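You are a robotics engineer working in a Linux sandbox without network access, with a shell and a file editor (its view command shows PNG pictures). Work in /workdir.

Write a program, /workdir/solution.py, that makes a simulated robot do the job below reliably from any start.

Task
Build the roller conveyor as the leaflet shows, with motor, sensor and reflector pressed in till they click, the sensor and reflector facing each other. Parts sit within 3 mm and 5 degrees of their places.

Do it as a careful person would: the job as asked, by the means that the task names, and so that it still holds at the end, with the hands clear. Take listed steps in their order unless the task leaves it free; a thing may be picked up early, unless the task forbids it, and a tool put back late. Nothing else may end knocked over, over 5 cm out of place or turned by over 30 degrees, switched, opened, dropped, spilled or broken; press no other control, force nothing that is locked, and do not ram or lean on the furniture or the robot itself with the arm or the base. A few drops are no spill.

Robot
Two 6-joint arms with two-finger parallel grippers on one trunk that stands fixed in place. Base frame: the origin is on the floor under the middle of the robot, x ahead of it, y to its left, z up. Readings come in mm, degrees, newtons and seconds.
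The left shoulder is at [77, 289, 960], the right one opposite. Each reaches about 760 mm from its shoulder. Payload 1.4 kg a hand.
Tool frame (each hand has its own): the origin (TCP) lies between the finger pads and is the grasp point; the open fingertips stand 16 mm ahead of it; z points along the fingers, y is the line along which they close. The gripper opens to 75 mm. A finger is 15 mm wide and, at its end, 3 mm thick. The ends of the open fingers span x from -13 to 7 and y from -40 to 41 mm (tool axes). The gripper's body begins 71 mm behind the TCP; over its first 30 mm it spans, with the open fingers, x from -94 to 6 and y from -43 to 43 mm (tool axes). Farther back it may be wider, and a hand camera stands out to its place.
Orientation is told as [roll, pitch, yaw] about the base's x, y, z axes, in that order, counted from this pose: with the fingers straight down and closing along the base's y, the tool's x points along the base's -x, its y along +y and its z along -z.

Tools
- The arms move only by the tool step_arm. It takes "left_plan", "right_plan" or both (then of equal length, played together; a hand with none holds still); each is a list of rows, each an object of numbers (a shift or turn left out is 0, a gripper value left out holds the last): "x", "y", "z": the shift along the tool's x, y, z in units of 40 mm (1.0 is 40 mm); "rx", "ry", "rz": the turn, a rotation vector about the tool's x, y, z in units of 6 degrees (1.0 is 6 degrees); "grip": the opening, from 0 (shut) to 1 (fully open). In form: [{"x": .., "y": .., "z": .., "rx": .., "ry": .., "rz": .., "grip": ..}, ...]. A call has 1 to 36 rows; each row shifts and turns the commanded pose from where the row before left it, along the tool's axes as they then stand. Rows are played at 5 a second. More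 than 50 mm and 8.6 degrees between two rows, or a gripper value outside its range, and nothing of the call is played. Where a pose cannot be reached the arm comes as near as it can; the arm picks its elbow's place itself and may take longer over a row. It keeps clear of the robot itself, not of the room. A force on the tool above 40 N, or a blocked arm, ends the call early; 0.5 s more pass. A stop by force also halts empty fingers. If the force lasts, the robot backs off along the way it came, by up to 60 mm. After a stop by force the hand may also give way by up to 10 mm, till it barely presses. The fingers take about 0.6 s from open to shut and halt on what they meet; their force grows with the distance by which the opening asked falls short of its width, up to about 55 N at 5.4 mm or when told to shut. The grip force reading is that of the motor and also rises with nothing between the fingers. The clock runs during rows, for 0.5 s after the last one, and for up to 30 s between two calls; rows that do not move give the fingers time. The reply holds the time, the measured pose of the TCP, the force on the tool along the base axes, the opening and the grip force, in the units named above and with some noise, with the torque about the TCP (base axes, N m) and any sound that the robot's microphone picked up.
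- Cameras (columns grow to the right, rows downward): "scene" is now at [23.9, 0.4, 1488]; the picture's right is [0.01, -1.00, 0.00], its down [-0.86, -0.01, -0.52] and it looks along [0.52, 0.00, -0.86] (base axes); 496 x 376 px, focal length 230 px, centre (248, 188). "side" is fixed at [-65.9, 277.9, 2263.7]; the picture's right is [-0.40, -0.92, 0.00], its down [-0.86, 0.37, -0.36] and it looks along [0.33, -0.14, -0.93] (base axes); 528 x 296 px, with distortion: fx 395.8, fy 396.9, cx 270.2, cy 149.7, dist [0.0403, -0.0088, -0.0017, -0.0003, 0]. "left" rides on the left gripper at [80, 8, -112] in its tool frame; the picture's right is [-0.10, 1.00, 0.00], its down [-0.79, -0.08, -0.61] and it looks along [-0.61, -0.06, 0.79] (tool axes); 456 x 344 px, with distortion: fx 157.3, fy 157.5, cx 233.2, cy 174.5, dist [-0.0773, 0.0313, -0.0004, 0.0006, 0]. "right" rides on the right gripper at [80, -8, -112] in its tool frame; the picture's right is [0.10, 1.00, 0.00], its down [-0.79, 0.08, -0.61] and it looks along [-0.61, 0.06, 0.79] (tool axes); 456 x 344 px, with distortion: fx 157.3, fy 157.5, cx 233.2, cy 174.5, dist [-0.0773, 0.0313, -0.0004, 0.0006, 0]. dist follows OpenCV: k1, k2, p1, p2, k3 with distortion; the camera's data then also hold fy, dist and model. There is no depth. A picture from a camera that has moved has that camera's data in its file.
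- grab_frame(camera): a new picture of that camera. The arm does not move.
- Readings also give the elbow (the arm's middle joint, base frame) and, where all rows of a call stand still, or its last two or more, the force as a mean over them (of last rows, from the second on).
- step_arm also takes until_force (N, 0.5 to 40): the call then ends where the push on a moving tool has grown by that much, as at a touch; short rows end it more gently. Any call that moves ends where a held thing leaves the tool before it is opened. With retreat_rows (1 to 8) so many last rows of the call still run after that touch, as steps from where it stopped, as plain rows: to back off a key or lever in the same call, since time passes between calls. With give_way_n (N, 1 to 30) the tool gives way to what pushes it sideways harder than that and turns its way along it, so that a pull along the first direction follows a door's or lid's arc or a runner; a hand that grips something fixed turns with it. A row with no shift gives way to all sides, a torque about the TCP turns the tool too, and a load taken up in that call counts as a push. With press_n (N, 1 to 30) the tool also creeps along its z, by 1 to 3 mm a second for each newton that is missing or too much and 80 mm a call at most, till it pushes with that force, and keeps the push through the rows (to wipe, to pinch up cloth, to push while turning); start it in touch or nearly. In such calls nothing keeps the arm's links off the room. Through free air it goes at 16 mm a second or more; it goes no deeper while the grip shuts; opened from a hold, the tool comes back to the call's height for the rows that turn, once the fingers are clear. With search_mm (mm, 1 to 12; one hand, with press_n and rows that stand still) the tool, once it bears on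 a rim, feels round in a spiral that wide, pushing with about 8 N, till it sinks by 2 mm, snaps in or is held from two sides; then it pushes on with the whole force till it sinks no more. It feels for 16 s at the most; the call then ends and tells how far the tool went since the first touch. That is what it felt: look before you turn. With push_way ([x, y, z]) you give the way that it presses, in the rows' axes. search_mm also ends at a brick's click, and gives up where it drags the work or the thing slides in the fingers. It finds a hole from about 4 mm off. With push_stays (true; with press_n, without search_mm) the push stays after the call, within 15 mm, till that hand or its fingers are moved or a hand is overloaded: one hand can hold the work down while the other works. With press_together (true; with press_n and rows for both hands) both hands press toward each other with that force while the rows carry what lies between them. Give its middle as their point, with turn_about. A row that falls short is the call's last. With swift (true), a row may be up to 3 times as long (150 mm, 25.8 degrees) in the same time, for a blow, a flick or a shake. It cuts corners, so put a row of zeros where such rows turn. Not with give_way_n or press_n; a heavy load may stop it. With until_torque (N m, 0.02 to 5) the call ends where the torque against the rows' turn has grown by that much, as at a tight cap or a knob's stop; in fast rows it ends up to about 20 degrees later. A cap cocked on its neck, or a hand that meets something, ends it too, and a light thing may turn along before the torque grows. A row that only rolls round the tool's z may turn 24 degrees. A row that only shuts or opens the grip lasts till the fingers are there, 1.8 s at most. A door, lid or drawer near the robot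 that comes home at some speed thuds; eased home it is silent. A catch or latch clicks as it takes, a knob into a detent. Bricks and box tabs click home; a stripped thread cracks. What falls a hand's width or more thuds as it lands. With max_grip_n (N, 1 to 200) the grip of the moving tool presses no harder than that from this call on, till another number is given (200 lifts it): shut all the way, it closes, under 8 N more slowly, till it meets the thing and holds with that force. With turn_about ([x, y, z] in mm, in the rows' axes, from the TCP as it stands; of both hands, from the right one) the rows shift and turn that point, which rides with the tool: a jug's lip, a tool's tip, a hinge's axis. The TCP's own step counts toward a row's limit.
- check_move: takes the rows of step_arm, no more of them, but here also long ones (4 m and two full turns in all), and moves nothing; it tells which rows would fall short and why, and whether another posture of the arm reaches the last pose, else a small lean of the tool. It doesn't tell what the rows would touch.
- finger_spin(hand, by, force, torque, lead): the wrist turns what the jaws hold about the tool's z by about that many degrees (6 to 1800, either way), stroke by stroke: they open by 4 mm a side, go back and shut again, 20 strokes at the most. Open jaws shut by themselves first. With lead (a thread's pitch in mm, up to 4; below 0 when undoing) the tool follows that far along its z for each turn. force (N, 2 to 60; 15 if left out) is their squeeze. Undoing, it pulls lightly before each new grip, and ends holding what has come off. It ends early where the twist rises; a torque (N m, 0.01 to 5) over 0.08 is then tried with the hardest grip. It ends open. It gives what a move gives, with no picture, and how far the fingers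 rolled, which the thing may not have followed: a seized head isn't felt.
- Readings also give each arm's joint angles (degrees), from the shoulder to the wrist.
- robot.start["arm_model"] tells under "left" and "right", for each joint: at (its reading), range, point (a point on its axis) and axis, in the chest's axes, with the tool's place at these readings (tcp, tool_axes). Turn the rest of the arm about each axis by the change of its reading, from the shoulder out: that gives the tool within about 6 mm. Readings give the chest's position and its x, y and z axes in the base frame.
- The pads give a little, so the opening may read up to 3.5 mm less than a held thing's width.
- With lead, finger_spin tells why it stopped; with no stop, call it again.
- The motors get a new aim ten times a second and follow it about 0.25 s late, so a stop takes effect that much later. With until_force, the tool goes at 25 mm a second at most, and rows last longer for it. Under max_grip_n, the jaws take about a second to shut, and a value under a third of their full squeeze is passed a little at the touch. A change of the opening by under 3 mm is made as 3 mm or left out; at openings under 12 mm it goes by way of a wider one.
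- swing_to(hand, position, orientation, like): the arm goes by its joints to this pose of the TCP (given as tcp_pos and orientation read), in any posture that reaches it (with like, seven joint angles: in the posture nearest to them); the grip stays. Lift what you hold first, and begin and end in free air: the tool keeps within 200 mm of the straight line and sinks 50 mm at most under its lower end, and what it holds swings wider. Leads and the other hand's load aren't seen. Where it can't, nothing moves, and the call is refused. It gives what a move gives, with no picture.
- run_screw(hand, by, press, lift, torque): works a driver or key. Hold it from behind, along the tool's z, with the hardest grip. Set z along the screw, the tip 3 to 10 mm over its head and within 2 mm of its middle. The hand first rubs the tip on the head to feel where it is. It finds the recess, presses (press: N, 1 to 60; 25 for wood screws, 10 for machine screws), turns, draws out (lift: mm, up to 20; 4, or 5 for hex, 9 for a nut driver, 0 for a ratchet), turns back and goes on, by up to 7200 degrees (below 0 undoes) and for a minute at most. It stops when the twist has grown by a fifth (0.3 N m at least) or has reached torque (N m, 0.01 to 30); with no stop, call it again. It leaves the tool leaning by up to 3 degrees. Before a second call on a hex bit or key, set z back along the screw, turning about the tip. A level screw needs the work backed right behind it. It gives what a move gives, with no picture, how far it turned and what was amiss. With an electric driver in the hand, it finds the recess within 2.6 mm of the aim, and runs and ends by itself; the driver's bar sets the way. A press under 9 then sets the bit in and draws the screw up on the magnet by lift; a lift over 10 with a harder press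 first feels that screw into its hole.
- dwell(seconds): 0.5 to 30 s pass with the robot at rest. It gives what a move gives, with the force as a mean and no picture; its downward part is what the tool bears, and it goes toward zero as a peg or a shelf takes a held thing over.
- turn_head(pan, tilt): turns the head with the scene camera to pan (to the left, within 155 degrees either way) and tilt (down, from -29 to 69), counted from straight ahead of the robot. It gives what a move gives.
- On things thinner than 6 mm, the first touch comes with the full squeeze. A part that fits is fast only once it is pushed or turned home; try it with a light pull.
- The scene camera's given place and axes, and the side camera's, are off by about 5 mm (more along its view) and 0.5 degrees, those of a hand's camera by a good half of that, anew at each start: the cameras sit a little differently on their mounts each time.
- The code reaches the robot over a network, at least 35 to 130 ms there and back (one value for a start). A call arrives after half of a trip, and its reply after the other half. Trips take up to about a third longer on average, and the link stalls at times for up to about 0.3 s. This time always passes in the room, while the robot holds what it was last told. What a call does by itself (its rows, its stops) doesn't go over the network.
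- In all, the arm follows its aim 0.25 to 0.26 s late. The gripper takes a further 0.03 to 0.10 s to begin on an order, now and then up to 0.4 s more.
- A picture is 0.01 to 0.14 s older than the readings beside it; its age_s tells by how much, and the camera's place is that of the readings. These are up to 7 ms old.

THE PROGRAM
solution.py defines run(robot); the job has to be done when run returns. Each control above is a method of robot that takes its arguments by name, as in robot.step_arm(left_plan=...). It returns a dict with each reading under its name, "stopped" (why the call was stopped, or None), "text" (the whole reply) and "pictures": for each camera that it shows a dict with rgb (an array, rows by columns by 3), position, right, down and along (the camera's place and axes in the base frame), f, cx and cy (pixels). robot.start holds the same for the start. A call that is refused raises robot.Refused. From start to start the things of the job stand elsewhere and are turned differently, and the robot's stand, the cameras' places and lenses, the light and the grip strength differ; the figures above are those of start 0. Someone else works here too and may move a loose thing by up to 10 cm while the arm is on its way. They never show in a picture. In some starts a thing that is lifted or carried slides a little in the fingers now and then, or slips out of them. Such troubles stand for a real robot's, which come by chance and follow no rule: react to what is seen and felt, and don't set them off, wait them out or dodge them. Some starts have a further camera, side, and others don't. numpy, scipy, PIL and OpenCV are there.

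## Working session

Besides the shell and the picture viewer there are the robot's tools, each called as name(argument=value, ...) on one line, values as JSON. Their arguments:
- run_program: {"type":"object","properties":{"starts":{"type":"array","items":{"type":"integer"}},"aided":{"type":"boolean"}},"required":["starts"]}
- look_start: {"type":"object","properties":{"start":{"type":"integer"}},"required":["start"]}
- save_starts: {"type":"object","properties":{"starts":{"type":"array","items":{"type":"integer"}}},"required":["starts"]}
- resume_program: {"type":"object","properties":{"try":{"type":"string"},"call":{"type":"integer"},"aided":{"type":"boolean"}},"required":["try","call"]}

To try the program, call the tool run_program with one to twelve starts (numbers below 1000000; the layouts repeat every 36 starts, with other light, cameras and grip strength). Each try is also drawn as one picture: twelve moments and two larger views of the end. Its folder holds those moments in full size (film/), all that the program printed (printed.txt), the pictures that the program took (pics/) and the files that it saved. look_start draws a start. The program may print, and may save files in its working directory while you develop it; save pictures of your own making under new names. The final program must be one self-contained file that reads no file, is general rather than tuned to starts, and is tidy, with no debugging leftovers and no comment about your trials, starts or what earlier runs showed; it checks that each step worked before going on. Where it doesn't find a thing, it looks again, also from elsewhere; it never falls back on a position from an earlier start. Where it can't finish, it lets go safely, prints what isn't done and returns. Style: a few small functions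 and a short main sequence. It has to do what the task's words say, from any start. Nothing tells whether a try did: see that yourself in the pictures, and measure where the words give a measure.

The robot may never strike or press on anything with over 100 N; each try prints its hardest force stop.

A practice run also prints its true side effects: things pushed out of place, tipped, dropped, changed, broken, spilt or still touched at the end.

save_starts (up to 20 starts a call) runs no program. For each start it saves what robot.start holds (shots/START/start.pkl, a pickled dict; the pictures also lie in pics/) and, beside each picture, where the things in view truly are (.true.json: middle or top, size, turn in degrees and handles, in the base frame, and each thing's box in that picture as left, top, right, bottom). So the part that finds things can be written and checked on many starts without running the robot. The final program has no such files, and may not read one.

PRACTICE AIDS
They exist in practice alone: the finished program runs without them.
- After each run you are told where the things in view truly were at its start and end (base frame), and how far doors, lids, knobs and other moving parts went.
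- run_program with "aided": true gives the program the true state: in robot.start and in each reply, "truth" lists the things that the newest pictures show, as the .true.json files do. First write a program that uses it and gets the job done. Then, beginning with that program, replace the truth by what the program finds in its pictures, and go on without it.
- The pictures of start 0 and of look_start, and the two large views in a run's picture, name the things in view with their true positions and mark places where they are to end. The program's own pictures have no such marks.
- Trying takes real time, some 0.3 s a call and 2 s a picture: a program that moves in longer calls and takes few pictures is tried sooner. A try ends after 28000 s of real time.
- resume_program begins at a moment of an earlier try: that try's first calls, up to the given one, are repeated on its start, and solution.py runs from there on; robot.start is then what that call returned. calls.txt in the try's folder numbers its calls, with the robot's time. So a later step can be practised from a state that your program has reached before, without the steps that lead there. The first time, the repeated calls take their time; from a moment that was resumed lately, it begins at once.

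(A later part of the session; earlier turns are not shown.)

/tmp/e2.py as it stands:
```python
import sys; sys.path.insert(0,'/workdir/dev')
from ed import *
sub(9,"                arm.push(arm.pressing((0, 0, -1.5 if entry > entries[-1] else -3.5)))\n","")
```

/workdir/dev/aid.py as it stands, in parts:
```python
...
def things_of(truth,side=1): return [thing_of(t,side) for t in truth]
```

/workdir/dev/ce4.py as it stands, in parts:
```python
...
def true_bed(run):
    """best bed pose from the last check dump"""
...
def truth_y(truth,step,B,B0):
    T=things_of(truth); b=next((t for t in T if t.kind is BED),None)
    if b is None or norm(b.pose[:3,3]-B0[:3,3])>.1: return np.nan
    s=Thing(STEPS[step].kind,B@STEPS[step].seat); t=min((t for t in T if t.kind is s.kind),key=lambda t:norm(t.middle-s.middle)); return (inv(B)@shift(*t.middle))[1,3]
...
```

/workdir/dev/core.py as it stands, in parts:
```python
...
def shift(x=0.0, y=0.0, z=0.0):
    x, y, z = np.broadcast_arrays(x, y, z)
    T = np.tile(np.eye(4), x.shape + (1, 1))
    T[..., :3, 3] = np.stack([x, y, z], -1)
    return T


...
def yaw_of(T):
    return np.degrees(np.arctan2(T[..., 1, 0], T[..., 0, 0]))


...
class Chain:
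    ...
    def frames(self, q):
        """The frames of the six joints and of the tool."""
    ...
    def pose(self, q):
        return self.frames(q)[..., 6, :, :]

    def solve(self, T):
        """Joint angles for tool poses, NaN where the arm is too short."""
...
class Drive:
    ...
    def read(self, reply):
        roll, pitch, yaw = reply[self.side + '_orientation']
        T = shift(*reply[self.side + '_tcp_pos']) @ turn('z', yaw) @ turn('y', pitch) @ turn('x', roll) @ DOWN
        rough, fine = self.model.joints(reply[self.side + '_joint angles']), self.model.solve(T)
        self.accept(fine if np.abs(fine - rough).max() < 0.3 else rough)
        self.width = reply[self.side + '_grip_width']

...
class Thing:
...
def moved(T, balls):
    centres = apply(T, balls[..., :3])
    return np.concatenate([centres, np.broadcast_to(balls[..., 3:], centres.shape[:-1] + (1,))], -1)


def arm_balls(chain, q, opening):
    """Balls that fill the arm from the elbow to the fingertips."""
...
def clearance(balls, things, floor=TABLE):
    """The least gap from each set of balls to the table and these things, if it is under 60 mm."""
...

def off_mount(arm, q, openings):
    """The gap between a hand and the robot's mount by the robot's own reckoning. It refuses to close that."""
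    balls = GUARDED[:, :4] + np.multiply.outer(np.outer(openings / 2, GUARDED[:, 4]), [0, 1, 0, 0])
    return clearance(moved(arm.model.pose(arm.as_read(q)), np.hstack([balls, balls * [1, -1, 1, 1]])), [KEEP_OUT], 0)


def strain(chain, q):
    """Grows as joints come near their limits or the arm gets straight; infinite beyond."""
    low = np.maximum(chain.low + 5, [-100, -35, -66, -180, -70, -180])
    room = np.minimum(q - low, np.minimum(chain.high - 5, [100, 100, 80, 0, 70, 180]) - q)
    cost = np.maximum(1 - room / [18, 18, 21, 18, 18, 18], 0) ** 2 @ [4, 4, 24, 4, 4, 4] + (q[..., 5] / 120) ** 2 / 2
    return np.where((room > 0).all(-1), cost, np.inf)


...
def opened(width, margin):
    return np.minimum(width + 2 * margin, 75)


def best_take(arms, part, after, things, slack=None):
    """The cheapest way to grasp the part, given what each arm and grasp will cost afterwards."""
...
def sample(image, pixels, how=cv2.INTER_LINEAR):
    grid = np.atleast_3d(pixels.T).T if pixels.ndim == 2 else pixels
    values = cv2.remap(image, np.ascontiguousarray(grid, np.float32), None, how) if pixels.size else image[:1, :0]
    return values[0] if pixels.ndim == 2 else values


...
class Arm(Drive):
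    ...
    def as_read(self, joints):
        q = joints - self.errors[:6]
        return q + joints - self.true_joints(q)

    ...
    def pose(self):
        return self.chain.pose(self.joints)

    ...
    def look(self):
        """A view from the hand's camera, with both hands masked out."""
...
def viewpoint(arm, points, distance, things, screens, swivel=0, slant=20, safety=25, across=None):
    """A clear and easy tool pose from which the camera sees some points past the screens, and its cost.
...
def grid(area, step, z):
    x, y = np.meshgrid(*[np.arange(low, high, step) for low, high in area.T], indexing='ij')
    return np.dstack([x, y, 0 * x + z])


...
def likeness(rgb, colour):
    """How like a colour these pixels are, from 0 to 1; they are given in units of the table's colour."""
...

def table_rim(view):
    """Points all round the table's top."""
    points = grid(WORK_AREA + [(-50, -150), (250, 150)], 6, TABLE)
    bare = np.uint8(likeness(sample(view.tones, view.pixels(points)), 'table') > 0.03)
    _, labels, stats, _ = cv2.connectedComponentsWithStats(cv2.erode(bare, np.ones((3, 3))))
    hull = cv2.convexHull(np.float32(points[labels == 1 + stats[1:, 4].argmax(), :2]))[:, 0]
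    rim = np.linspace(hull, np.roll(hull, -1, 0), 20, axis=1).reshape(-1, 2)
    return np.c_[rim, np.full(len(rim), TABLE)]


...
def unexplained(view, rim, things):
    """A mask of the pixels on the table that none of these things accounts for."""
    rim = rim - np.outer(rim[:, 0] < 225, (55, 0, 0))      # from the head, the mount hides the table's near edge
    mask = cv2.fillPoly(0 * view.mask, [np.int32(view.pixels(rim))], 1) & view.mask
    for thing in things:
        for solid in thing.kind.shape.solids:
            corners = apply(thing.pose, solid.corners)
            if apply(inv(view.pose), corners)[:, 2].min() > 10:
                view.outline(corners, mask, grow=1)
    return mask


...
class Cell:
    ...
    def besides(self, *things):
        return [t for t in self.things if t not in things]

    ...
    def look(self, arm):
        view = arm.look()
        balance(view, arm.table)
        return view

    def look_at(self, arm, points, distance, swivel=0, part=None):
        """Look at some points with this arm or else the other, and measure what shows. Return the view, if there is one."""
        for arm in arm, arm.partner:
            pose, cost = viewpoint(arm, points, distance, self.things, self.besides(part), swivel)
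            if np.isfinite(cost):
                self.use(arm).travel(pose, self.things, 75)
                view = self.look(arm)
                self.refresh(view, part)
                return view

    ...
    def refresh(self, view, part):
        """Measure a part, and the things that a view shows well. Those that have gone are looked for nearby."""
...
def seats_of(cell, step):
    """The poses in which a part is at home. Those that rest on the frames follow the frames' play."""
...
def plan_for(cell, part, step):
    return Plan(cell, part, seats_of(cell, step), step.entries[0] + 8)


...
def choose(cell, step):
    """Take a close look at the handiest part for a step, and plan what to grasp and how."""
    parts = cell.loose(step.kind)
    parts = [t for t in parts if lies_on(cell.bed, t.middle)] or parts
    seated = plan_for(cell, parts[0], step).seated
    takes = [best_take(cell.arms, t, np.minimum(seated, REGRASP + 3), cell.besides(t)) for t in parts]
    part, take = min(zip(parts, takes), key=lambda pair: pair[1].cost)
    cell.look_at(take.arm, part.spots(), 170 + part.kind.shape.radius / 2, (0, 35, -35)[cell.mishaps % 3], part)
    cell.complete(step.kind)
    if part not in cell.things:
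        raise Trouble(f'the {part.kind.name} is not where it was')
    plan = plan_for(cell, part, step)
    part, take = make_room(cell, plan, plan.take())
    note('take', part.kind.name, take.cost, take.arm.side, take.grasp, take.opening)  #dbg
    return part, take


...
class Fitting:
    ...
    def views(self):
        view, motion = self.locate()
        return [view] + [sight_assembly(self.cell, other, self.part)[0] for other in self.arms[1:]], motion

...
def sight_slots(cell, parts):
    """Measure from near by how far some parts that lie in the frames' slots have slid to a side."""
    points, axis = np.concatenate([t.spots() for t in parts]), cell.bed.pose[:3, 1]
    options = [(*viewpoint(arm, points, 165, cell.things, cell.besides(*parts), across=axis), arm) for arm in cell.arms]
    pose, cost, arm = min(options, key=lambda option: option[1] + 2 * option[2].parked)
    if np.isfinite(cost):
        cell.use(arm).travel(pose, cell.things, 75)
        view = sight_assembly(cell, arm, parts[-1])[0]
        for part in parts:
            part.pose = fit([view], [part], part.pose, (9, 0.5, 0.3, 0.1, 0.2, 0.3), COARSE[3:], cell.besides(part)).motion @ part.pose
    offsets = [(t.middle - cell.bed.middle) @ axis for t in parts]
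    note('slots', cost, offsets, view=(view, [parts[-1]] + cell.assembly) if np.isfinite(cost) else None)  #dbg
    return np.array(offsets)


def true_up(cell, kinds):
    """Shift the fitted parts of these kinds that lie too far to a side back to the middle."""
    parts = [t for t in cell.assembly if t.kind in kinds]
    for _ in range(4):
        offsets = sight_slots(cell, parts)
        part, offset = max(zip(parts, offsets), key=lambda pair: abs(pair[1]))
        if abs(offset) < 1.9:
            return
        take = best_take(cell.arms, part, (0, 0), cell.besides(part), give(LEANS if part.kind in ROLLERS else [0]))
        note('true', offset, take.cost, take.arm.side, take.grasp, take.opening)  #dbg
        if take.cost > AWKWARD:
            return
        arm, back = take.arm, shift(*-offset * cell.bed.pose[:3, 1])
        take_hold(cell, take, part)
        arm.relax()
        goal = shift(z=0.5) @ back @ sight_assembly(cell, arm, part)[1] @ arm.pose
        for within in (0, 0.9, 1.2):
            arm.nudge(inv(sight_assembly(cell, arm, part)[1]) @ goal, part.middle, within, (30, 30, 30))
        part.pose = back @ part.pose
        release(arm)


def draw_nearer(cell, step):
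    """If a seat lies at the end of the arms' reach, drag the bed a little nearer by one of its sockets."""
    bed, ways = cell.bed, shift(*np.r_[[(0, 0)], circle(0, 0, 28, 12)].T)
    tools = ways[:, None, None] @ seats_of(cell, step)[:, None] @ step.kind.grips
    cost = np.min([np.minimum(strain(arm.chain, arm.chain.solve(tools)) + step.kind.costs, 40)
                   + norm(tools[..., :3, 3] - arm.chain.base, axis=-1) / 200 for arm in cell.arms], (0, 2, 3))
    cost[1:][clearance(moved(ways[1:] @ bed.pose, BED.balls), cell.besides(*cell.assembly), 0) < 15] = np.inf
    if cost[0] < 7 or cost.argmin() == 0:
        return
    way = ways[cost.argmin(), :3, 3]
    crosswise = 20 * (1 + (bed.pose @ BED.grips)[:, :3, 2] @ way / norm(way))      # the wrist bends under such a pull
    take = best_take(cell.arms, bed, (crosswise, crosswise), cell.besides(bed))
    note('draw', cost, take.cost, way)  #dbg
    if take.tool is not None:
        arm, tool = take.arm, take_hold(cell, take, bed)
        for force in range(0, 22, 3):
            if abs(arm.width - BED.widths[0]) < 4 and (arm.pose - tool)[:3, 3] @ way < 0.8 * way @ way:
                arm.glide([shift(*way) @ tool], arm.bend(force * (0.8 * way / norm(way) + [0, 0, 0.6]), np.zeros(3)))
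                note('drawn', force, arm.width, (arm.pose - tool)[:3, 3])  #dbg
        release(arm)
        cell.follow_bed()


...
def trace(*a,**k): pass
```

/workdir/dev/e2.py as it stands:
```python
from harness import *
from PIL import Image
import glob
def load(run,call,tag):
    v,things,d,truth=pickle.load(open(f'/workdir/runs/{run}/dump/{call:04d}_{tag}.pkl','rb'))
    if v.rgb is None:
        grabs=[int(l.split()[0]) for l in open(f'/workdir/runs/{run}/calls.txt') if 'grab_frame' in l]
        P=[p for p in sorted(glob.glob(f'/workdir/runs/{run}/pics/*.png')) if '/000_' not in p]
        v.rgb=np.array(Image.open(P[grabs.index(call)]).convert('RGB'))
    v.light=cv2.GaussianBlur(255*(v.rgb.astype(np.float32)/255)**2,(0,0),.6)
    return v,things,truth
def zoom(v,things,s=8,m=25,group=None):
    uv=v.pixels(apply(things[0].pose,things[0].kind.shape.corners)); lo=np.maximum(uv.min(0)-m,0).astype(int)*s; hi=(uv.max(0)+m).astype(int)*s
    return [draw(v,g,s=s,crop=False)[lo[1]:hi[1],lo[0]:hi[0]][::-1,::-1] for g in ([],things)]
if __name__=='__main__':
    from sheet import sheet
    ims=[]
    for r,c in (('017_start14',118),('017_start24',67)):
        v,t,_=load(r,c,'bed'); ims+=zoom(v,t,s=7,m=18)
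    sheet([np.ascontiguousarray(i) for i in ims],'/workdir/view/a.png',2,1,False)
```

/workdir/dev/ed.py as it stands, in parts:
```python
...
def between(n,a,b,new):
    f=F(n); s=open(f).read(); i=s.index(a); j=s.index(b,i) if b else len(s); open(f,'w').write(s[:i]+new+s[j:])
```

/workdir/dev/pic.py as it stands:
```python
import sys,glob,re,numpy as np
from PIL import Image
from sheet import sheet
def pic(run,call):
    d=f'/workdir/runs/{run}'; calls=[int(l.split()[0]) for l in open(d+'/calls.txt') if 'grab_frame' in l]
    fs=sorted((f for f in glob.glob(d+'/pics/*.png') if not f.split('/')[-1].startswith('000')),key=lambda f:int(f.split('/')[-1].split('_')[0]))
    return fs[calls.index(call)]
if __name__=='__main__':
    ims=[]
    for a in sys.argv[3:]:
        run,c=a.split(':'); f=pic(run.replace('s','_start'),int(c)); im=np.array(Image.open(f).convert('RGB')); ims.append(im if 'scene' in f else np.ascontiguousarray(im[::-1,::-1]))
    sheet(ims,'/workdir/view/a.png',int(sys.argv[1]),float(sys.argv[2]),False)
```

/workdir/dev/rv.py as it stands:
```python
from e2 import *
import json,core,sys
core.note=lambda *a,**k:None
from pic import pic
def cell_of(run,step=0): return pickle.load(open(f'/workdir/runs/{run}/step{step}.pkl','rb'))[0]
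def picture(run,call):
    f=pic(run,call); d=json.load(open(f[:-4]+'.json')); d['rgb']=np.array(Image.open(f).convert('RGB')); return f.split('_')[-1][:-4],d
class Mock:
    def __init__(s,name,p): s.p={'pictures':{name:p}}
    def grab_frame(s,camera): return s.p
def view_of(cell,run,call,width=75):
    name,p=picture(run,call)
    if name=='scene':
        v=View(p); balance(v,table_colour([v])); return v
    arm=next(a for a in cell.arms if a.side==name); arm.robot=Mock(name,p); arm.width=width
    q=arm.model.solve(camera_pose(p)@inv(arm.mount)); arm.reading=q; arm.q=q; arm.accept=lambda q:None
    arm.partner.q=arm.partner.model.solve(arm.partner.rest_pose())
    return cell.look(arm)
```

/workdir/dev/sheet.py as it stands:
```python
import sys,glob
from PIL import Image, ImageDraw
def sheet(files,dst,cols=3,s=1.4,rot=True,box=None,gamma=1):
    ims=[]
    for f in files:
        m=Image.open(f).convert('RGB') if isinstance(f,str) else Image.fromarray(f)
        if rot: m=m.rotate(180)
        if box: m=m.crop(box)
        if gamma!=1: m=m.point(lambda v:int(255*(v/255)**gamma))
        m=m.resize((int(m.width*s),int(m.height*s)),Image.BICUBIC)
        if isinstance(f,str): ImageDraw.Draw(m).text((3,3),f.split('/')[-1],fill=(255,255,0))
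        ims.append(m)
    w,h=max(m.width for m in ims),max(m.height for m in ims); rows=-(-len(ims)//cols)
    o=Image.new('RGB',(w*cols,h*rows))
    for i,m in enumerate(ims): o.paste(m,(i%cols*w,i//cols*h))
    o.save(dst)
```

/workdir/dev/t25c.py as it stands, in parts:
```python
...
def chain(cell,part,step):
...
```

```bash
cd /workdir/dev; python3 rf1.py 036_start152; for x in 152:467 152:648 112:845 144:265 154:452; do s=${x%:*}; n=${x#*:}; echo "== $x"; awk -v n=$n '$1>=n-14 && $1<=n+12' ../runs/036_start$s/notes.txt | grep -vE " (view|nudge|refresh|twins|bed|follow) " | cut -c1-150 | tail -9; done; sed -n 1,45p ../src/p2_arm.py
```

```text
467 r 7.0 gaps [ 9.  4.  1. -1. -3.] ball 13 [ 173. -122.  809.   25.] q [ 25.  30.  37. -44.  30. -67.] wrist [ 307. -183.  918.]
648 l 6.0 gaps [12.  4.  2. -1. -2.] ball 5 [174.  -7. 807.  25.] q [-45.  38.  20. -47. -35.  93.] wrist [306.  55. 917.]
== 152:467
457 941s slots 2.29 [-0.13 1.16] true [0.79 1.40] dist 164
457 941s STEP 5 steel roller
463 963s room [85.58] [steel roller]
463 963s take steel roller 85.58 right 49 66.00
467 999s EVENT step_arm [right hand out of reach, approached as far as the arm can: row 6 (row 6: the arm would meet the robot's body; short by 7.0 mm
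468 1000s TROUBLE the right arm was held up
479 1025s spot [506.1 -106.0 744.3] stand 1
== 152:648
635 1345s spot [506.2 -107.0 744.4] stand 1
638 1351s spot [368.3 -166.4 744.1] cradle 1
644 1374s room [90.32] [steel roller]
644 1374s take steel roller 90.32 left 59 66.00
648 1403s EVENT step_arm [left hand out of reach, approached as far as the arm can: row 6 (row 6: the arm would meet the robot's body; short by 6.0 mm
649 1404s TROUBLE the left arm was held up
== 112:845
836 1746s room [4.24] [steel roller]
836 1746s take steel roller 4.24 right 44 42.00
841 1754s close 30 0.59 73.98 [0.7 -0.5 -1.8 -0.0 -0.1 -0.4]
841 1754s close 30 0.56 146.15 [0.4 -0.3 -1.2 -0.0 -0.2 -0.3]
843 1756s close 0 0.62 78.33 [-0.1 0.3 -0.6 -0.0 -0.3 0.5]
843 1756s close 0 0.57 225.04 [0.8 0.2 -1.2 -0.0 -0.3 0.1]
845 1759s EVENT step_arm [stopped in row 1 (right hand): the force on the tool passed its limit at 40 N (the readings are from after the stop); the co
845 1759s TROUBLE the right arm was held up
856 1780s spot [571.2 -142.7 743.6] stand 1
== 144:265
255 581s close 0 0.66 199.63 [-0.2 -0.0 -0.3 0.1 -0.1 0.1]
255 581s close 0 0.68 681.22 [-0.0 0.1 -0.4 -0.0 -0.0 0.0]
257 584s gripped 5.80 6.00 [0.1 -0.3 -1.4 -0.3 0.0 0.1]
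259 586s load 0.63 0 [0.0 -0.2 0.0 0.1 -0.3 0.0] 5.80
261 601s watch 6.41 404.81 97.23
265 610s load 0.63 7 [0.5 0.2 6.6 0.0 -6.5 -0.1] 5.80
265 610s both [-5.6 -0.9 34.1 0.3 6.6 0.2] true [2.2 -55.4 68.7] err [-0.5 -1.0 0.1]
265 610s TROUBLE the left arm does not reach
275 636s detour inf 6.20
== 154:452
446 892s load 0.66 0 [-0.0 -0.1 -2.1 0.0 -1.8 0.2] 20.70
446 892s both [-11.2 -11.2 46.4 0.1 -1.0 -0.7] true [-45.0 -10.2 90.7] err [-0.4 -0.5 1.7]
446 892s easiest [inf 0.0]
450 896s aimed [-0.2 -0.7 -4.0 -0.4 -0.1 0.1] [0.1 0.2 1.0] 2
451 898s dipped 30.30 [1.7 -7.5 21.1 0.5 -6.6 -2.7]
452 902s leant [-2.7 -6.8 21.1 0.1 -7.5 -2.7]
452 902s TROUBLE the right arm does not reach
462 925s detour 15.12 6.81
464 939s load 0.69 0 [0.0 -0.1 0.7 0.0 -1.4 0.0] 20.70
# ---------------------------------------------------------------- the arms

class Chain:
    """Kinematics of one arm. Joints count alike for both arms, from the upright reference posture."""

    REFERENCE = np.array([0, 0, 90, 90, 90, 0.0])
    USED = [0, 1, 3, 4, 5, 6]

    def __init__(self, start, side):
        model = start['arm_model'][side]
        points, axes = (np.array(model[k], float)[self.USED] for k in ('point', 'axis'))
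        points += start['chest position']
        tcp = np.add(model['tcp'], start['chest position'])
        for i, angle in enumerate(self.REFERENCE - np.array(model['at'])[self.USED]):
            R = cv2.Rodrigues(axes[i] * np.radians(angle))[0]
            tcp = R @ (tcp - points[i]) + points[i]
            points[i + 1:] = (points[i + 1:] - points[i]) @ R.T + points[i]
            axes[i + 1:] = axes[i + 1:] @ R.T
        self.sign = np.sign(axes.sum(1))
        self.base = np.r_[points[0, :2], points[1, 2]]
        self.place = shift(*self.base)
        wrist = np.r_[points[3, :2], points[4, 2]]
        self.links = np.diff([self.base, points[1], points[2], points[3], wrist, tcp], axis=0) * [1, 0, 1]
        self.low, self.high = np.sort(self.joints(np.array(model['range']).T), axis=0)
        self.low[2] = -71      # the elbow is almost straight there

    def joints(self, reading):
        return (np.array(reading)[..., self.USED] - self.REFERENCE) * self.sign

    def frames(self, q):
        """The frames of the six joints and of the tool."""
        q = np.asarray(q, float)
        T, out = self.place, []
        for i, (axis, link) in enumerate(zip('zyyyxz', [np.zeros(3), *self.links[:4], np.zeros(3)])):
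            T = T @ shift(*link) @ turn(axis, q[..., i])
            out.append(T)
        return np.stack(out + [T @ shift(*self.links[4]) @ DOWN], -3)

    def pose(self, q):
        return self.frames(q)[..., 6, :, :]

    def solve(self, T):
        """Joint angles for tool poses, NaN where the arm is too short."""
        W = inv(self.place) @ T @ DOWN @ shift(*-self.links[4])
        x, y, z = np.moveaxis(W[..., :3, 3], -1, 0)
```

```bash
cd /workdir/dev; awk '$1>=457 && $1<=720' ../runs/036_start152/notes.txt | grep -E " (take|room|TROUBLE|STEP|gripped|detour|seek) |steel roller [01]" | cut -c1-130 | awk 'NR<48'; grep -E "^84[3-7] " ../runs/036_start112/trace.txt | cut -c1-170;  awk '$1>=843 && $1<=846' ../runs/036_start112/notes.txt | cut -c1-120
```

```text
457 941s STEP 5 steel roller
463 963s refresh steel roller 1.00 0.64 93.74 off [-66.7 23.1 0.1]
463 963s refresh steel roller 0.89 0.71 3.23 off [-0.0 5.8 0.2]
463 963s room [85.58] [steel roller]
463 963s take steel roller 85.58 right 49 66.00
466 997s refresh steel roller 1.00 0.50 15.87 off [-67.5 7.2 -0.0]
468 1000s TROUBLE the right arm was held up
482 1032s refresh steel roller 0.98 0.72 1.60 off [0.7 4.6 -0.3]
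485 1044s refresh steel roller 1.00 0.54 3.24 off [2.0 3.2 -0.6]
485 1044s room [1.39] [steel roller]
485 1044s take steel roller 1.39 right 24 42.00
488 1050s refresh steel roller 1.00 0.65 1.96 off [0.5 3.4 0.6]
496 1059s gripped 20.70 22 [-0.2 0.5 -1.5 0.1 -0.4 -0.1]
537 1134s STEP 6 steel roller
542 1156s refresh steel roller 0.96 0.49 1.48 off [-0.4 4.0 0.3]
542 1156s room [4.00] [steel roller]
542 1156s take steel roller 4.00 right 44 42.00
545 1163s refresh steel roller 0.98 0.71 2.70 off [0.2 5.2 0.0]
550 1170s gripped 20.70 22 [0.5 0.2 -0.8 0.1 -0.5 0.3]
618 1276s STEP 7 steel roller
622 1296s refresh steel roller 1.00 0.46 3.63 off [-70.6 8.8 0.3]
622 1296s room [114.53] [steel roller]
622 1296s take steel roller 114.53 right 169 66.00
625 1321s refresh steel roller 1.00 0.63 77.65 off [-68.3 86.3 0.2]
625 1321s TROUBLE the steel roller is not where it was
644 1374s refresh steel roller 1.00 0.52 14.96 off [-68.6 71.5 0.7]
644 1374s room [90.32] [steel roller]
644 1374s take steel roller 90.32 left 59 66.00
647 1400s refresh steel roller 1.00 0.50 15.35 off [-67.4 86.8 -0.0]
649 1404s TROUBLE the left arm was held up
670 1460s refresh steel roller 1.00 0.45 1.68 off [-68.7 87.2 0.5]
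670 1460s room [94.57] [steel roller]
670 1460s take steel roller 94.57 left 119 66.00
673 1488s refresh steel roller 1.00 0.68 115.58 off [-4.5 6.2 -0.8]
673 1488s TROUBLE the steel roller is not where it was
688 1520s refresh steel roller 0.78 0.20 6.48 off [-3.1 3.3 -0.1]
694 1540s refresh steel roller 1.00 0.52 3.56 off [-4.9 6.6 -1.7]
694 1540s room [1.95] [steel roller]
694 1540s take steel roller 1.95 left 34 42.00
696 1550s refresh steel roller 1.00 0.42 3.37 off [-5.6 4.0 -1.1]
701 1556s gripped 20.70 22 [-1.2 -0.7 -0.8 -0.0 0.0 0.2]
844 r 3 q 24.55 34.96 19.81 -70.48 -7.81 -25.16 lag -0.04 0.90 0.10 -0.75 -0.77 0.02 bias -0.04 -0.02 -0.00 -0.07 -0.09 0.01 F [-0.3, -1.0, 1.7] w 42.1
845 r 2 q 24.55 34.80 19.85 -71.08 -7.93 -25.07 lag -0.04 1.06 0.06 -0.15 -0.66 -0.07 bias -0.04 -0.12 -0.00 -0.10 -0.12 0.01 F [-0.4, -0.1, 0.8] w 20.8
846 r 2 q 24.55 34.80 19.85 -71.08 -7.93 -25.07 lag 0.00 0.00 0.00 0.00 0.00 0.00 bias 0.00 0.00 0.00 0.00 0.00 0.00 F [-0.4, 0.3, 0.5] w 20.8
847 r 2 q 24.55 34.80 19.85 -71.08 -7.94 -25.10 lag 0.00 0.00 -0.00 -0.00 0.01 0.03 bias 0.00 0.00 0.00 0.00 0.00 0.00 F [-0.2, 0.6, 0.2] w 30.8
843 1756s close 0 0.62 78.33 [-0.1 0.3 -0.6 -0.0 -0.3 0.5]
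843 1756s close 0 0.57 225.04 [0.8 0.2 -1.2 -0.0 -0.3 0.1]
843 1756s twins [0.75] [0] [2.93]
844 1758s nudge [2.4 -0.2 -0.7] [-0.0 -0.2 0.0] [0.00 0.29 0.00 -0.71 -0.40 0.00]
845 1759s EVENT step_arm [stopped in row 1 (right hand): the force on the tool passed its limit at 40 N (the readings ar
845 1759s TROUBLE the right arm was held up
```

```bash
cd /workdir/dev; python3 pic.py 4 1.0 036s152:463 036s152:644 036s112:841 036s112:843
```

```text
(no output)
```

View /workdir/view/a.png

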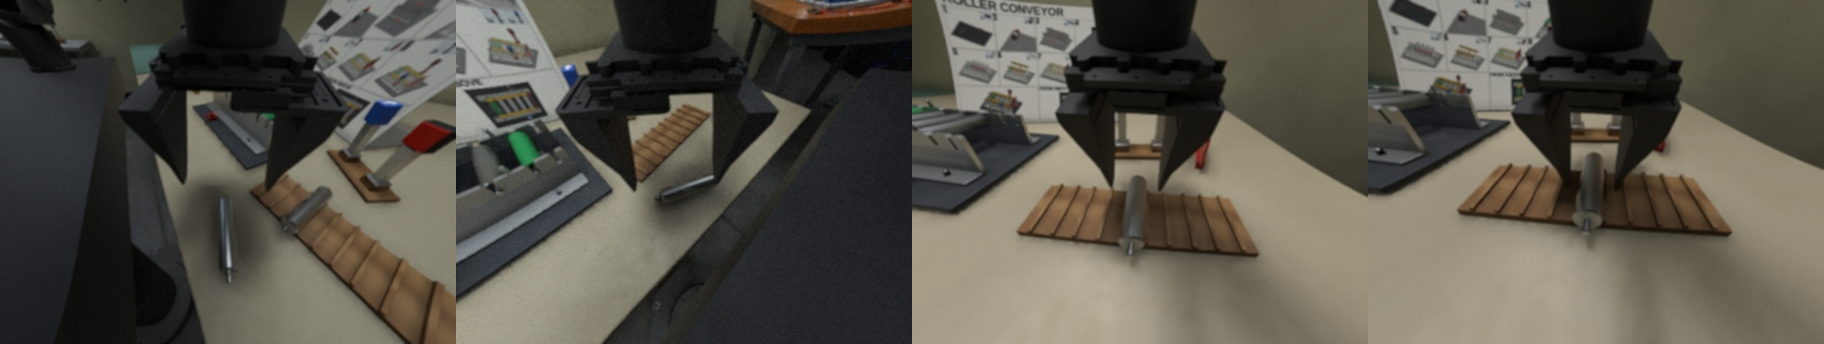

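```bash
cd /workdir/dev; cat > sl1.py <<'EOF'
from ce4 import *
np.set_printoptions(linewidth=200,suppress=True,precision=2)
rows=[];ends=[]
for pre in sys.argv[1:]:
  for f in sorted(glob.glob(f'/workdir/runs/{pre}_start*/notes.txt')):
    run=f.split('/')[-2]; L=open(f).read().splitlines()
    if not any(' END ' in l for l in L): continue
    B,B0=true_bed(run); step=-1
    for l in L:
        w=l.split()
        if w[2]=='STEP': step=int(w[3])
        if w[2]=='slots' and 'dist' in l:
            est=[float(x) for x in re.search(r'\[(.*?)\]',l)[1].split()]; truth=load(run,int(w[0]),'slots')[2]
            steps=[10] if step==10 else range(3,3+len(est))
            for s,e in zip(steps,est): rows.append((int(run.split('start')[1]),int(w[0]),step,s,e,truth_y(truth,s,B,B0),float(w[-1])))
    T=things_of(pickle.load(open(sorted(glob.glob(f'/workdir/runs/{run}/dump/*_check.pkl'))[-1],'rb'))[3])
    for s in (3,4,5,6,7,10):
        seat=Thing(STEPS[s].kind,B@STEPS[s].seat); t=min((t for t in T if t.kind is seat.kind),key=lambda t:norm(t.middle-seat.middle),default=None)
        if t and norm(t.middle-seat.middle)<8: ends.append((int(run.split('start')[1]),s,*((t.middle-seat.middle)@B[:3,:3])[:2]))
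R=np.array(rows); R=R[np.isfinite(R[:,5])]; np.save('/tmp/sl.npy',R); d=R[:,4]-R[:,5]
print(len(R),'sd',d.std(),'robust',1.48*np.median(abs(d)),'slope',np.polyfit(R[abs(d)<1.6,5],R[abs(d)<1.6,4],1))
print(R[abs(d)>1.4])
E=np.array(ends); n=norm(E[:,2:],axis=1); print(len(E),np.percentile(n,[50,90,97,100]),E[:,2:].std(0)); print(E[n>2.2])
EOF
python3 sl1.py 035 036; awk '$3=="true"' ../runs/03[56]_start*/notes.txt | wc -l
```

```text
411 sd 0.7633488580404162 robust 0.7229366385493744 slope [0.84 0.06]
[[117.   895.    10.    10.    -0.19  -1.9  158.  ]
 [122.   482.     3.     3.    -0.41  -1.97 167.  ]
 [122.   749.     6.     3.    -0.47  -1.94 199.  ]
 [122.   770.     6.     3.    -0.3   -1.94 201.  ]
 [122.   823.     7.     3.    -0.3   -1.94 215.  ]
 [128.   684.     7.     7.     0.25  -2.56 152.  ]
 [130.   663.     7.     3.     0.    -2.1  206.  ]
 [131.   757.     7.     6.    -2.1    0.12 225.  ]
 [112.   923.     7.     7.    -0.07  -1.74 158.  ]
 [112.   943.     7.     3.    -2.38  -0.85 153.  ]
 [138.   637.     7.     7.    -4.29  -1.97 218.  ]
 [145.   692.     7.     7.     0.09   1.54 131.  ]
 [147.   586.     7.     7.    -4.17   0.93 148.  ]
 [147.   756.    10.    10.    -0.18  -1.71 163.  ]
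 [149.   534.     6.     3.    -1.84  -0.2  155.  ]
 [149.   646.     7.     3.    -3.73  -0.2  146.  ]
 [152.   596.     6.     3.    -2.43   0.27 157.  ]
 [152.   750.     7.     7.     0.17  -1.69 153.  ]]
108 [1.17 1.99 2.23 2.64] [0.46 1.26]
[[125.    10.     1.08   2.41]
 [138.     4.    -0.19  -2.34]
 [145.     6.     0.22   2.2 ]
 [154.     5.    -0.86  -2.07]
 [154.     6.    -0.26  -2.59]]
47
```

```bash
cd /workdir/dev; cat > sl2.py <<'EOF'
from ce4 import *
np.set_printoptions(linewidth=200,suppress=True,precision=2)
R=np.load('/tmp/sl.npy'); out=[]
for s,n in sorted({(int(a),int(b)) for a,b in R[:,:2]}):
    rows=R[(R[:,0]==s)&(R[:,1]==n)]
    run=[r.split('/')[3] for r in glob.glob(f'/workdir/runs/03[56]_start{s}/dump/{n:04d}_slots.pkl')][-1]
    v,th,_=load(run,n,'slots'); asm=th[1:]; bed=next(x for x in asm if x.kind is BED); axis=bed.pose[:3,1]
    for r in rows:
        st=STEPS[int(r[3])]; home=bed.pose@st.seat; part=min((t for t in asm if t.kind is st.kind),key=lambda t:norm(t.pose[:3,3]-home[:3,3]))
        keep=part.pose; base=shift(*-axis*((part.middle-bed.middle)@axis))@part.pose; others=[t for t in asm if t is not part]; res=[]
        for y0 in (0,-2.2,2.2):
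          for blurs in (COARSE[3:],FINE[1:]):
            part.pose=shift(*axis*y0)@base
            f=fit([v],[part],part.pose,(9,.5,.3,.1,.2,.3),blurs,others); part.pose=f.motion@part.pose
            res+=[(part.middle-bed.middle)@axis,f.quality,f.information[0,0]]
        part.pose=keep; eye=v.pose[:3,3]-part.middle
        out.append([*r,abs(eye@axis)/norm(eye),norm(eye),*res])
np.save('/tmp/sl2.npy',np.array(out))
EOF
time python3 sl2.py; cat > sl3.py <<'EOF'
import numpy as np
np.set_printoptions(linewidth=200,suppress=True,precision=2)
A=np.load('/tmp/sl2.npy'); t=A[:,5]; F=A[:,9:].reshape(-1,3,2,3)
def rep(n,e):
    d=e-t; print(f'{n:14} sd {d.std():.2f} rob {1.48*np.median(abs(d)):.2f} >1.4 {(abs(d)>1.4).sum()} slope {np.polyfit(t,e,1)[0]:.2f} missed {((abs(t)>2.1)&(abs(e)<1.9)).sum()}/{(abs(t)>2.1).sum()} false {((abs(t)<1)&(abs(e)>1.9)).sum()}')
rep('run',A[:,4])
for b in (0,1):
    rep(f'zero{b}',F[:,0,b,0]); rep(f'bestq{b}',F[np.arange(len(A)),F[:,:,b,1].argmax(1),b,0]); rep(f'median{b}',np.median(F[:,:,b,0],1)); rep(f'mean{b}',F[:,:,b,0].mean(1))
d=abs(F[:,:,0,0].mean(1)-t)
for name,x in (('cos',A[:,7]),('dist',A[:,8]),('info',F[:,0,0,2])):
    q=np.percentile(x,[0,25,50,75,100]); print(name,q,[round(np.sqrt((d[(x>=a)&(x<=b)]**2).mean()),2) for a,b in zip(q,q[1:])])
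EOF
python3 sl3.py
```

```text
run            sd 0.76 rob 0.72 >1.4 18 slope 0.80 missed 16/20 false 9
zero0          sd 0.82 rob 0.74 >1.4 24 slope 0.80 missed 17/20 false 6
bestq0         sd 0.99 rob 0.77 >1.4 28 slope 0.82 missed 16/20 false 8
median0        sd 0.78 rob 0.73 >1.4 23 slope 0.78 missed 16/20 false 6
mean0          sd 1.00 rob 0.94 >1.4 68 slope 0.52 missed 17/20 false 6
zero1          sd 0.71 rob 0.74 >1.4 16 slope 0.73 missed 18/20 false 2
bestq1         sd 0.83 rob 0.78 >1.4 24 slope 0.77 missed 15/20 false 8
median1        sd 0.74 rob 0.75 >1.4 16 slope 0.72 missed 17/20 false 2
mean1          sd 1.21 rob 1.31 >1.4 121 slope 0.20 missed 19/20 false 0
cos [0.01 0.12 0.17 0.23 0.37] [np.float64(1.1), np.float64(0.89), np.float64(0.89), np.float64(1.12)]
dist [127.85 158.08 168.4  187.3  233.59] [np.float64(1.3), np.float64(0.96), np.float64(0.84), np.float64(0.86)]
info [ 0.    7.57 13.78 21.11 63.21] [np.float64(1.25), np.float64(0.75), np.float64(0.94), np.float64(1.03)]
real	0m14.179s
user	0m14.037s
sys	0m0.108s
```

```bash
cd /workdir/dev; cat > t4.py <<'EOF'
from rv import *
np.set_printoptions(linewidth=200,suppress=True,precision=1)
c,part,truth=pickle.load(open(f'/workdir/runs/036_start151/dump/0728_take.pkl','rb'))
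step=STEPS[10]; plan=plan_for(c,part,step)
print('seated',plan.seated.min(1)); print('free take',[best_take([a],part,(0,),c.besides(part)).cost for a in c.arms])
pl,on,held=plan.detours; print(len(pl),np.isfinite(on).sum(),held.min(1))
S=seats_of(c,step); tools=S[:,None]@STOP.grips
for a in c.arms:
    q=a.chain.solve(tools); st=strain(a.chain,q); print(a.side,'strain',st.min(),np.isfinite(st).sum())
    i=np.argwhere(np.isfinite(st))
    for k in i[np.argsort(st[tuple(i.T)])[:6]]:
        B=arm_balls(a.chain,q[tuple(k)][None],opened(STOP.widths[k[1]][None],4)); g=[(round(clearance(B,[t],0)[0],1),t.kind.name) for t in plan.things]; print(k,round(st[tuple(k)],1),q[tuple(k)],min(g))
print(c.bed.pose[:3,3],[ (t.kind.name,t.pose[:3,3].round(),round(yaw_of(t.pose))) for t in c.things if t.kind is LEAFLET])
EOF
python3 t4.py; awk '$1>=715 && $1<=728' ../runs/036_start151/notes.txt | grep -v refresh | cut -c1-150; python3 pic.py 2 1.6 036s151:$(grep grab_frame ../runs/036_start151/calls.txt | awk '$1>728{print $1; exit}')
```

```text
seated [inf inf]
free take [np.float64(35.479563668792736), np.float64(0.00169693508497635)]
70 0 [inf inf]
left strain 3.3955003063511517 22
[  1 168] 3.4 [ -33.1   72.3    9.3 -170.7   54.3  -89.4] (np.float64(-25.3), 'steel roller')
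[  0 118] 3.4 [ -33.1   72.3    9.3 -170.7   54.3  -89.4] (np.float64(-25.3), 'steel roller')
[  1 169] 3.4 [ -34.2   75.1   -0.2 -163.8   65.4  -89.2] (np.float64(-25.3), 'steel roller')
[  0 119] 3.4 [ -34.2   75.1   -0.2 -163.8   65.4  -89.2] (np.float64(-25.3), 'steel roller')
[  1 149] 3.5 [ -29.7   73.1    6.3 -168.5   60.8  -89.3] (np.float64(-27.6), 'steel roller')
[  0 139] 3.5 [ -29.7   73.1    6.3 -168.5   60.8  -89.3] (np.float64(-27.6), 'steel roller')
right strain 0.27848253030322934 36
[  1 171] 0.3 [  49.4   81.   -17.1 -153.6  -10.2   89.6] (np.float64(-26.4), 'steel roller')
[  0 101] 0.3 [  49.4   81.   -17.1 -153.6  -10.2   89.6] (np.float64(-26.4), 'steel roller')
[  1 167] 0.3 [  49.9   81.3  -18.  -152.7  -40.7  -90.6] (np.float64(-25.7), 'guide rail')
[  0 117] 0.3 [  49.9   81.3  -18.  -152.7  -40.7  -90.6] (np.float64(-25.7), 'guide rail')
[  0 100] 0.3 [  46.8   79.8  -13.7 -155.8    0.4   89.6] (np.float64(-24.4), 'steel roller')
[  1 170] 0.3 [  46.8   79.8  -13.7 -155.8    0.4   89.6] (np.float64(-24.4), 'steel roller')
[466.5 191.8 751.7] [('leaflet', array([670., 128., 741.]), -5)]
715 1444s view 0.70 607.23 [-0.0 -0.5 -0.7 0.3 -0.2 0.0]
715 1444s bed [0.3 0.1 1.2 0.3 -0.5 0.0] true [-0.4 -46.0 65.7] err [-0.1 0.2 1.6]
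716 1444s view 0.55 460.15 [-0.1 -2.5 0.4 0.2 -0.2 0.5]
716 1444s centre [-0.6 0.1] [-0.4 0.2] 0.81
717 1444s view 0.70 607.55 [-0.1 -0.5 -0.6 0.3 -0.2 -0.0]
717 1444s bed [0.2 0.1 1.2 0.3 -0.5 0.0] true [-0.4 -46.0 65.7] err [0.0 0.2 1.6]
718 1444s view 0.56 460.15 [-0.1 -2.6 0.5 0.1 -0.1 0.5]
718 1444s load 0.79 0 [0.2 -0.0 -0.4 -0.0 -0.4 0.0] 12.90
718 1444s both [0.4 0.4 1.5 0.3 -0.0 -0.1] true [-0.4 -46.0 65.7] err [-0.2 0.2 1.9]
718 1444s seated 1.24 2.03 1.54 1.64
722 1450s view 0.72 730.38 [-0.5 -0.3 0.5 0.2 -0.1 0.2]
723 1450s view 0.56 508.48 [-0.2 -2.2 0.4 -0.4 -0.1 0.5]
723 1450s check True 0.83 0 [-0.2 -0.4 1.4 -0.2 0.2 -0.1] true [-0.4 -46.0 65.7] err [0.1 0.1 1.8]
723 1450s STEP 10 end stop
728 1465s twins [0.81] [0] [2.68]
728 1465s room [inf] [end stop]
728 1465s take end stop inf left 0 None
728 1465s TROUBLE no way to grasp the end stop
```

View /workdir/view/a.png

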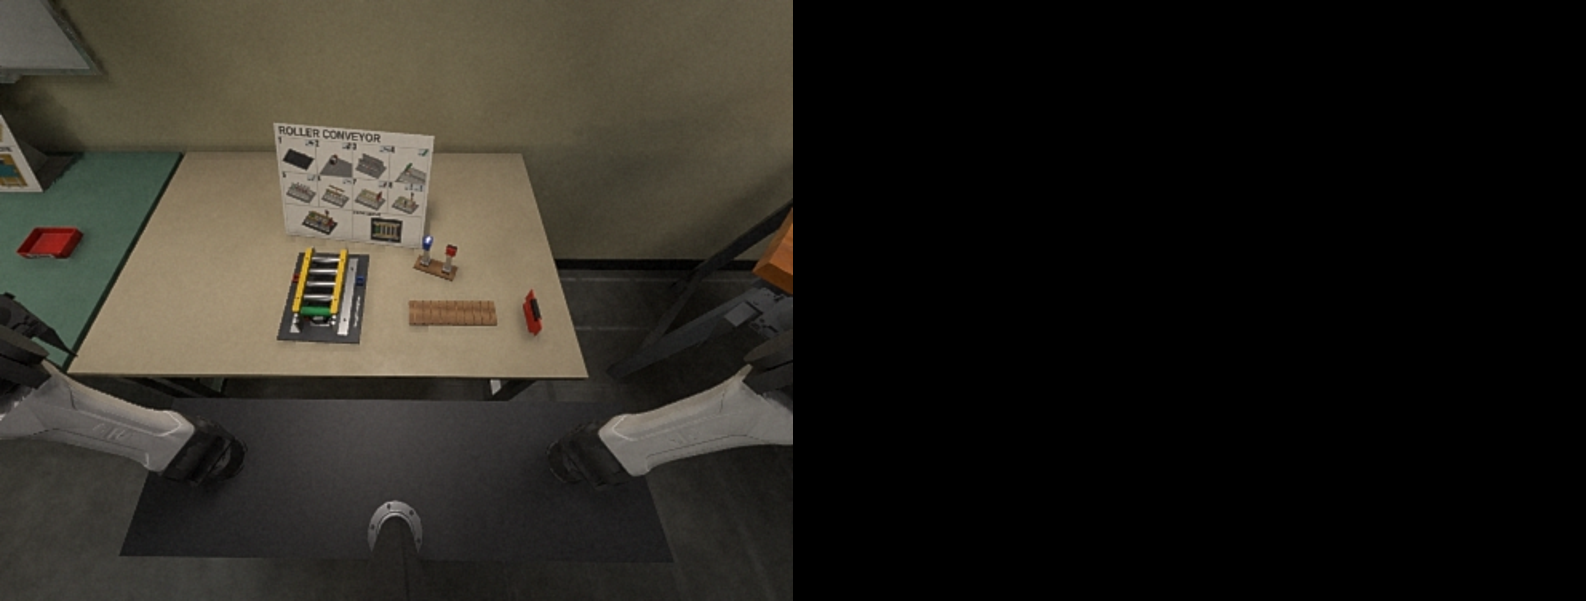

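```bash
cd /workdir/dev; cat > t5.py <<'EOF'
from rv import *
np.set_printoptions(linewidth=200,suppress=True,precision=0)
c=cell_of('036_start155'); print(c.arms[1].model.links, c.arms[1].model.base)
rows=[]
for f in glob.glob('/workdir/runs/03[0356]_start*/trace.txt'):
    for l in open(f):
        w=l.split()
        if len(w)>20 and w[3]=='q': rows.append([w[1]=='r',*map(float,w[4:10])])
R=np.array(rows); m=c.arms[1].model
Q=np.r_[R[:,1:],[[1.3,-19.2,46.5,-33.3,.6,-2.5]]]
F=m.frames(Q); B=np.r_[GUARDED[:,:4],GUARDED[:,:4]*[1,-1,1,1]]
up=clearance(moved(inv(F[:,1])@F[:,6],B),[Thing(Bulk(np.array([(0,0,132,0,0,132,0)])),np.eye(4))],-9e9)
base=clearance(moved(inv(m.place)@F[:,6],B),[Thing(Bulk(np.array([(0,0,-35,0,0,35,0)])),np.eye(4))],-9e9)
print(len(Q),'refused',up[-1],base[-1]); 
for g in (up,base):
    i=np.argsort(g[:-1])[:200:25]; print(np.c_[g[i],Q[i]])
EOF
python3 t5.py
```

```text
[[  20.    0.    0.]
 [   0.    0.  264.]
 [ 245.   -0.   60.]
 [   0.    0.  -74.]
 [ -44.   -0. -166.]] [  60. -300.  960.]
21694 refused 33.50216938841469 60.0
[[ 37.   2. -21.  45. -31.   1.  -2.]
 [ 60.  51.  27.   6. -50.  12.  36.]
 [ 60.  40.  60. -44. -49.  25.  43.]
 [ 60.  41.  49. -43. -21.  20.  44.]
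 [ 60.  15.  47. -37. -28.  -9. -28.]
 [ 60. -28.  53. -22. -35. -16. -68.]
 [ 60.  40.  55. -26. -56.  17. -51.]
 [ 60. -42.  41.  -4. -37.   2. -54.]]
[[ 57. -31. -18.  52. -49.  -1.   5.]
 [ 60.  30.  47. -23. -55. -32. -45.]
 [ 60. -39.  44. -22. -22.  -6. -69.]
 [ 60.   7.  64. -38. -44.  20.  41.]
 [ 60.   6.  41.   4. -43.   3. -97.]
 [ 60. -28.  52. -28. -28. -15. -67.]
 [ 60.  -8.  29.  22. -49.   2.  -2.]
 [ 60.  39.  56. -33. -42.  12. -47.]]
```

```bash
cd /workdir/dev; ./E <<'EOF'
between(4,'def off_mount(','def strain(','''UPPER_ARM = Thing(Bulk(np.array([(0, 0, 132, 0, 0, 132, 40)])), np.eye(4))


def off_mount(arm, q, openings):
    """The gap from a hand to the robot's mount and its own upper arm, by the robot's reckoning. It refuses to close that."""
    balls = GUARDED[:, :4] + np.multiply.outer(np.outer(openings / 2, GUARDED[:, 4]), [0, 1, 0, 0])
    F = arm.model.frames(arm.as_read(q))
    balls = moved(F[..., 6, :, :], np.hstack([balls, balls * [1, -1, 1, 1]]))
    return np.minimum(clearance(balls, [KEEP_OUT], 0), clearance(moved(inv(F[..., 1, :, :]), balls), [UPPER_ARM], -np.inf))


''')
sub(4,"np.eye(4))\n\n\nUPPER_ARM","np.eye(4))\nUPPER_ARM")
sub(7,"""    rim = rim - np.outer(rim[:, 0] < 225, (55, 0, 0))      # from the head, the mount hides the table's near edge
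""","")
between(7,'def table_rim(','    rim = np.linspace(hull','''def table_rim(view, known=None):
    """Points all round the table's top. The strip that the mount hides from the head is added from later views."""
    points = grid(WORK_AREA + [(-50, -150), (250, 150)], 6, TABLE)
    pixels = view.pixels(points)
    bare = np.uint8(likeness(sample(view.tones, pixels), 'table') > 0.03) & sample(view.mask, pixels, cv2.INTER_NEAREST)
    _, labels, stats, _ = cv2.connectedComponentsWithStats(cv2.erode(bare, np.ones((3, 3))))
    top = points[labels == 1 + np.r_[stats[1:, 4], 0].argmax()]
    if known is not None:
        top = np.r_[known[::20], top[(top[:, 0] < 230) & (known[:, 1].min() < top[:, 1]) & (top[:, 1] < known[:, 1].max())]]
    hull = cv2.convexHull(np.float32(top[:, :2]))[:, 0]
''')
sub(8,"""            pose, cost = viewpoint(arm, points, distance, self.things, self.besides(part), swivel)""",
"""            pose, cost = viewpoint(arm, points, distance, self.things, self.besides(part), swivel + (0, 35, -35)[self.mishaps % 3])""")
sub(8,"""                view = self.look(arm)
                self.refresh(view, part)""","""                view = self.look(arm)
                self.rim = table_rim(view, self.rim)
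                self.refresh(view, part)""")
sub(9,"170 + part.kind.shape.radius / 2, (0, 35, -35)[cell.mishaps % 3], part)","170 + part.kind.shape.radius / 2, 0, part)")
sub(9,"""    tools = ways[:, None, None] @ seats_of(cell, step)[:, None] @ step.kind.grips
    cost = np.min([np.minimum(strain(arm.chain, arm.chain.solve(tools)) + step.kind.costs, 40)""",
"""    upright = np.abs(step.kind.grips[:, 2, 1]) < 0.1
    tools = ways[:, None, None] @ seats_of(cell, step)[:, None] @ step.kind.grips[upright]
    cost = np.min([np.minimum(strain(arm.chain, arm.chain.solve(tools)) + step.kind.costs[upright], 40)""")
sub(9,"(9, 0.5, 0.3, 0.1, 0.2, 0.3), COARSE[3:],","(9, 0.5, 0.3, 0.1, 0.2, 0.3), FINE[1:],")
sub(9,"abs(offset) < 1.9","abs(offset) < 1.7")
sub(9,"shift(*-offset * cell.bed.pose[:3, 1])","shift(*-np.clip(offset, -2.4, 2.4) * cell.bed.pose[:3, 1])")
EOF
cat > t6.py <<'EOF'
from rv import *
np.set_printoptions(linewidth=200,suppress=True,precision=0)
ims=[]
for run in ['035_start114','036_start152','036_start138','036_start145','036_start151','036_start155','036_start134','035_start130']:
    c=cell_of(run); rim=r0=c.rim
    calls=sorted({int(l.split()[0]) for l in open(f'/workdir/runs/{run}/notes.txt') if l.split()[2] in('spot','room')})[:26]; last=None
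    for call in calls:
        try: v=view_of(c,run,call)
        except ValueError: continue
        if v.f[0]>200: continue
        new=table_rim(v,rim)
        if new[:,0].min()<rim[:,0].min()-1 or last is None: last=v
        rim=new
    f=lambda r:[r[np.abs(r[:,1]-y)<70,0].min(initial=999) for y in(-400,-200,0,200,400)]
    print(run,np.array(f(r0)),np.array(f(rim)),len(rim)//20)
    m=unexplained(last,rim,[]); ims.append(np.ascontiguousarray((last.rgb*(0.5+0.5*m[...,None])).astype(np.uint8)[::-1,::-1]))
from sheet import sheet; sheet(ims,'/workdir/view/a.png',4,.9,False)
EOF
python3 t6.py
```

```text
035_start114 [202. 202. 202. 202. 202.] [154. 154. 154. 154. 154.] 9
036_start152 [202. 202. 202. 202. 202.] [201. 200. 198. 197. 196.] 9
036_start138 [170. 168. 166. 163. 161.] [160. 154. 154. 154. 154.] 9
036_start145 [171. 170. 169. 168. 166.] [147. 146. 145. 144. 143.] 13
036_start151 [250. 250. 250. 250. 251.] [250. 250. 250. 250. 251.] 8
036_start155 [200. 197. 195. 193. 191.] [200. 197. 195. 193. 190.] 13
036_start134 [185. 181. 174. 168. 163.] [148. 148. 148. 148. 148.] 11
035_start130 [202. 203. 204. 205. 206.] [202. 202. 203. 204. 205.] 9
```

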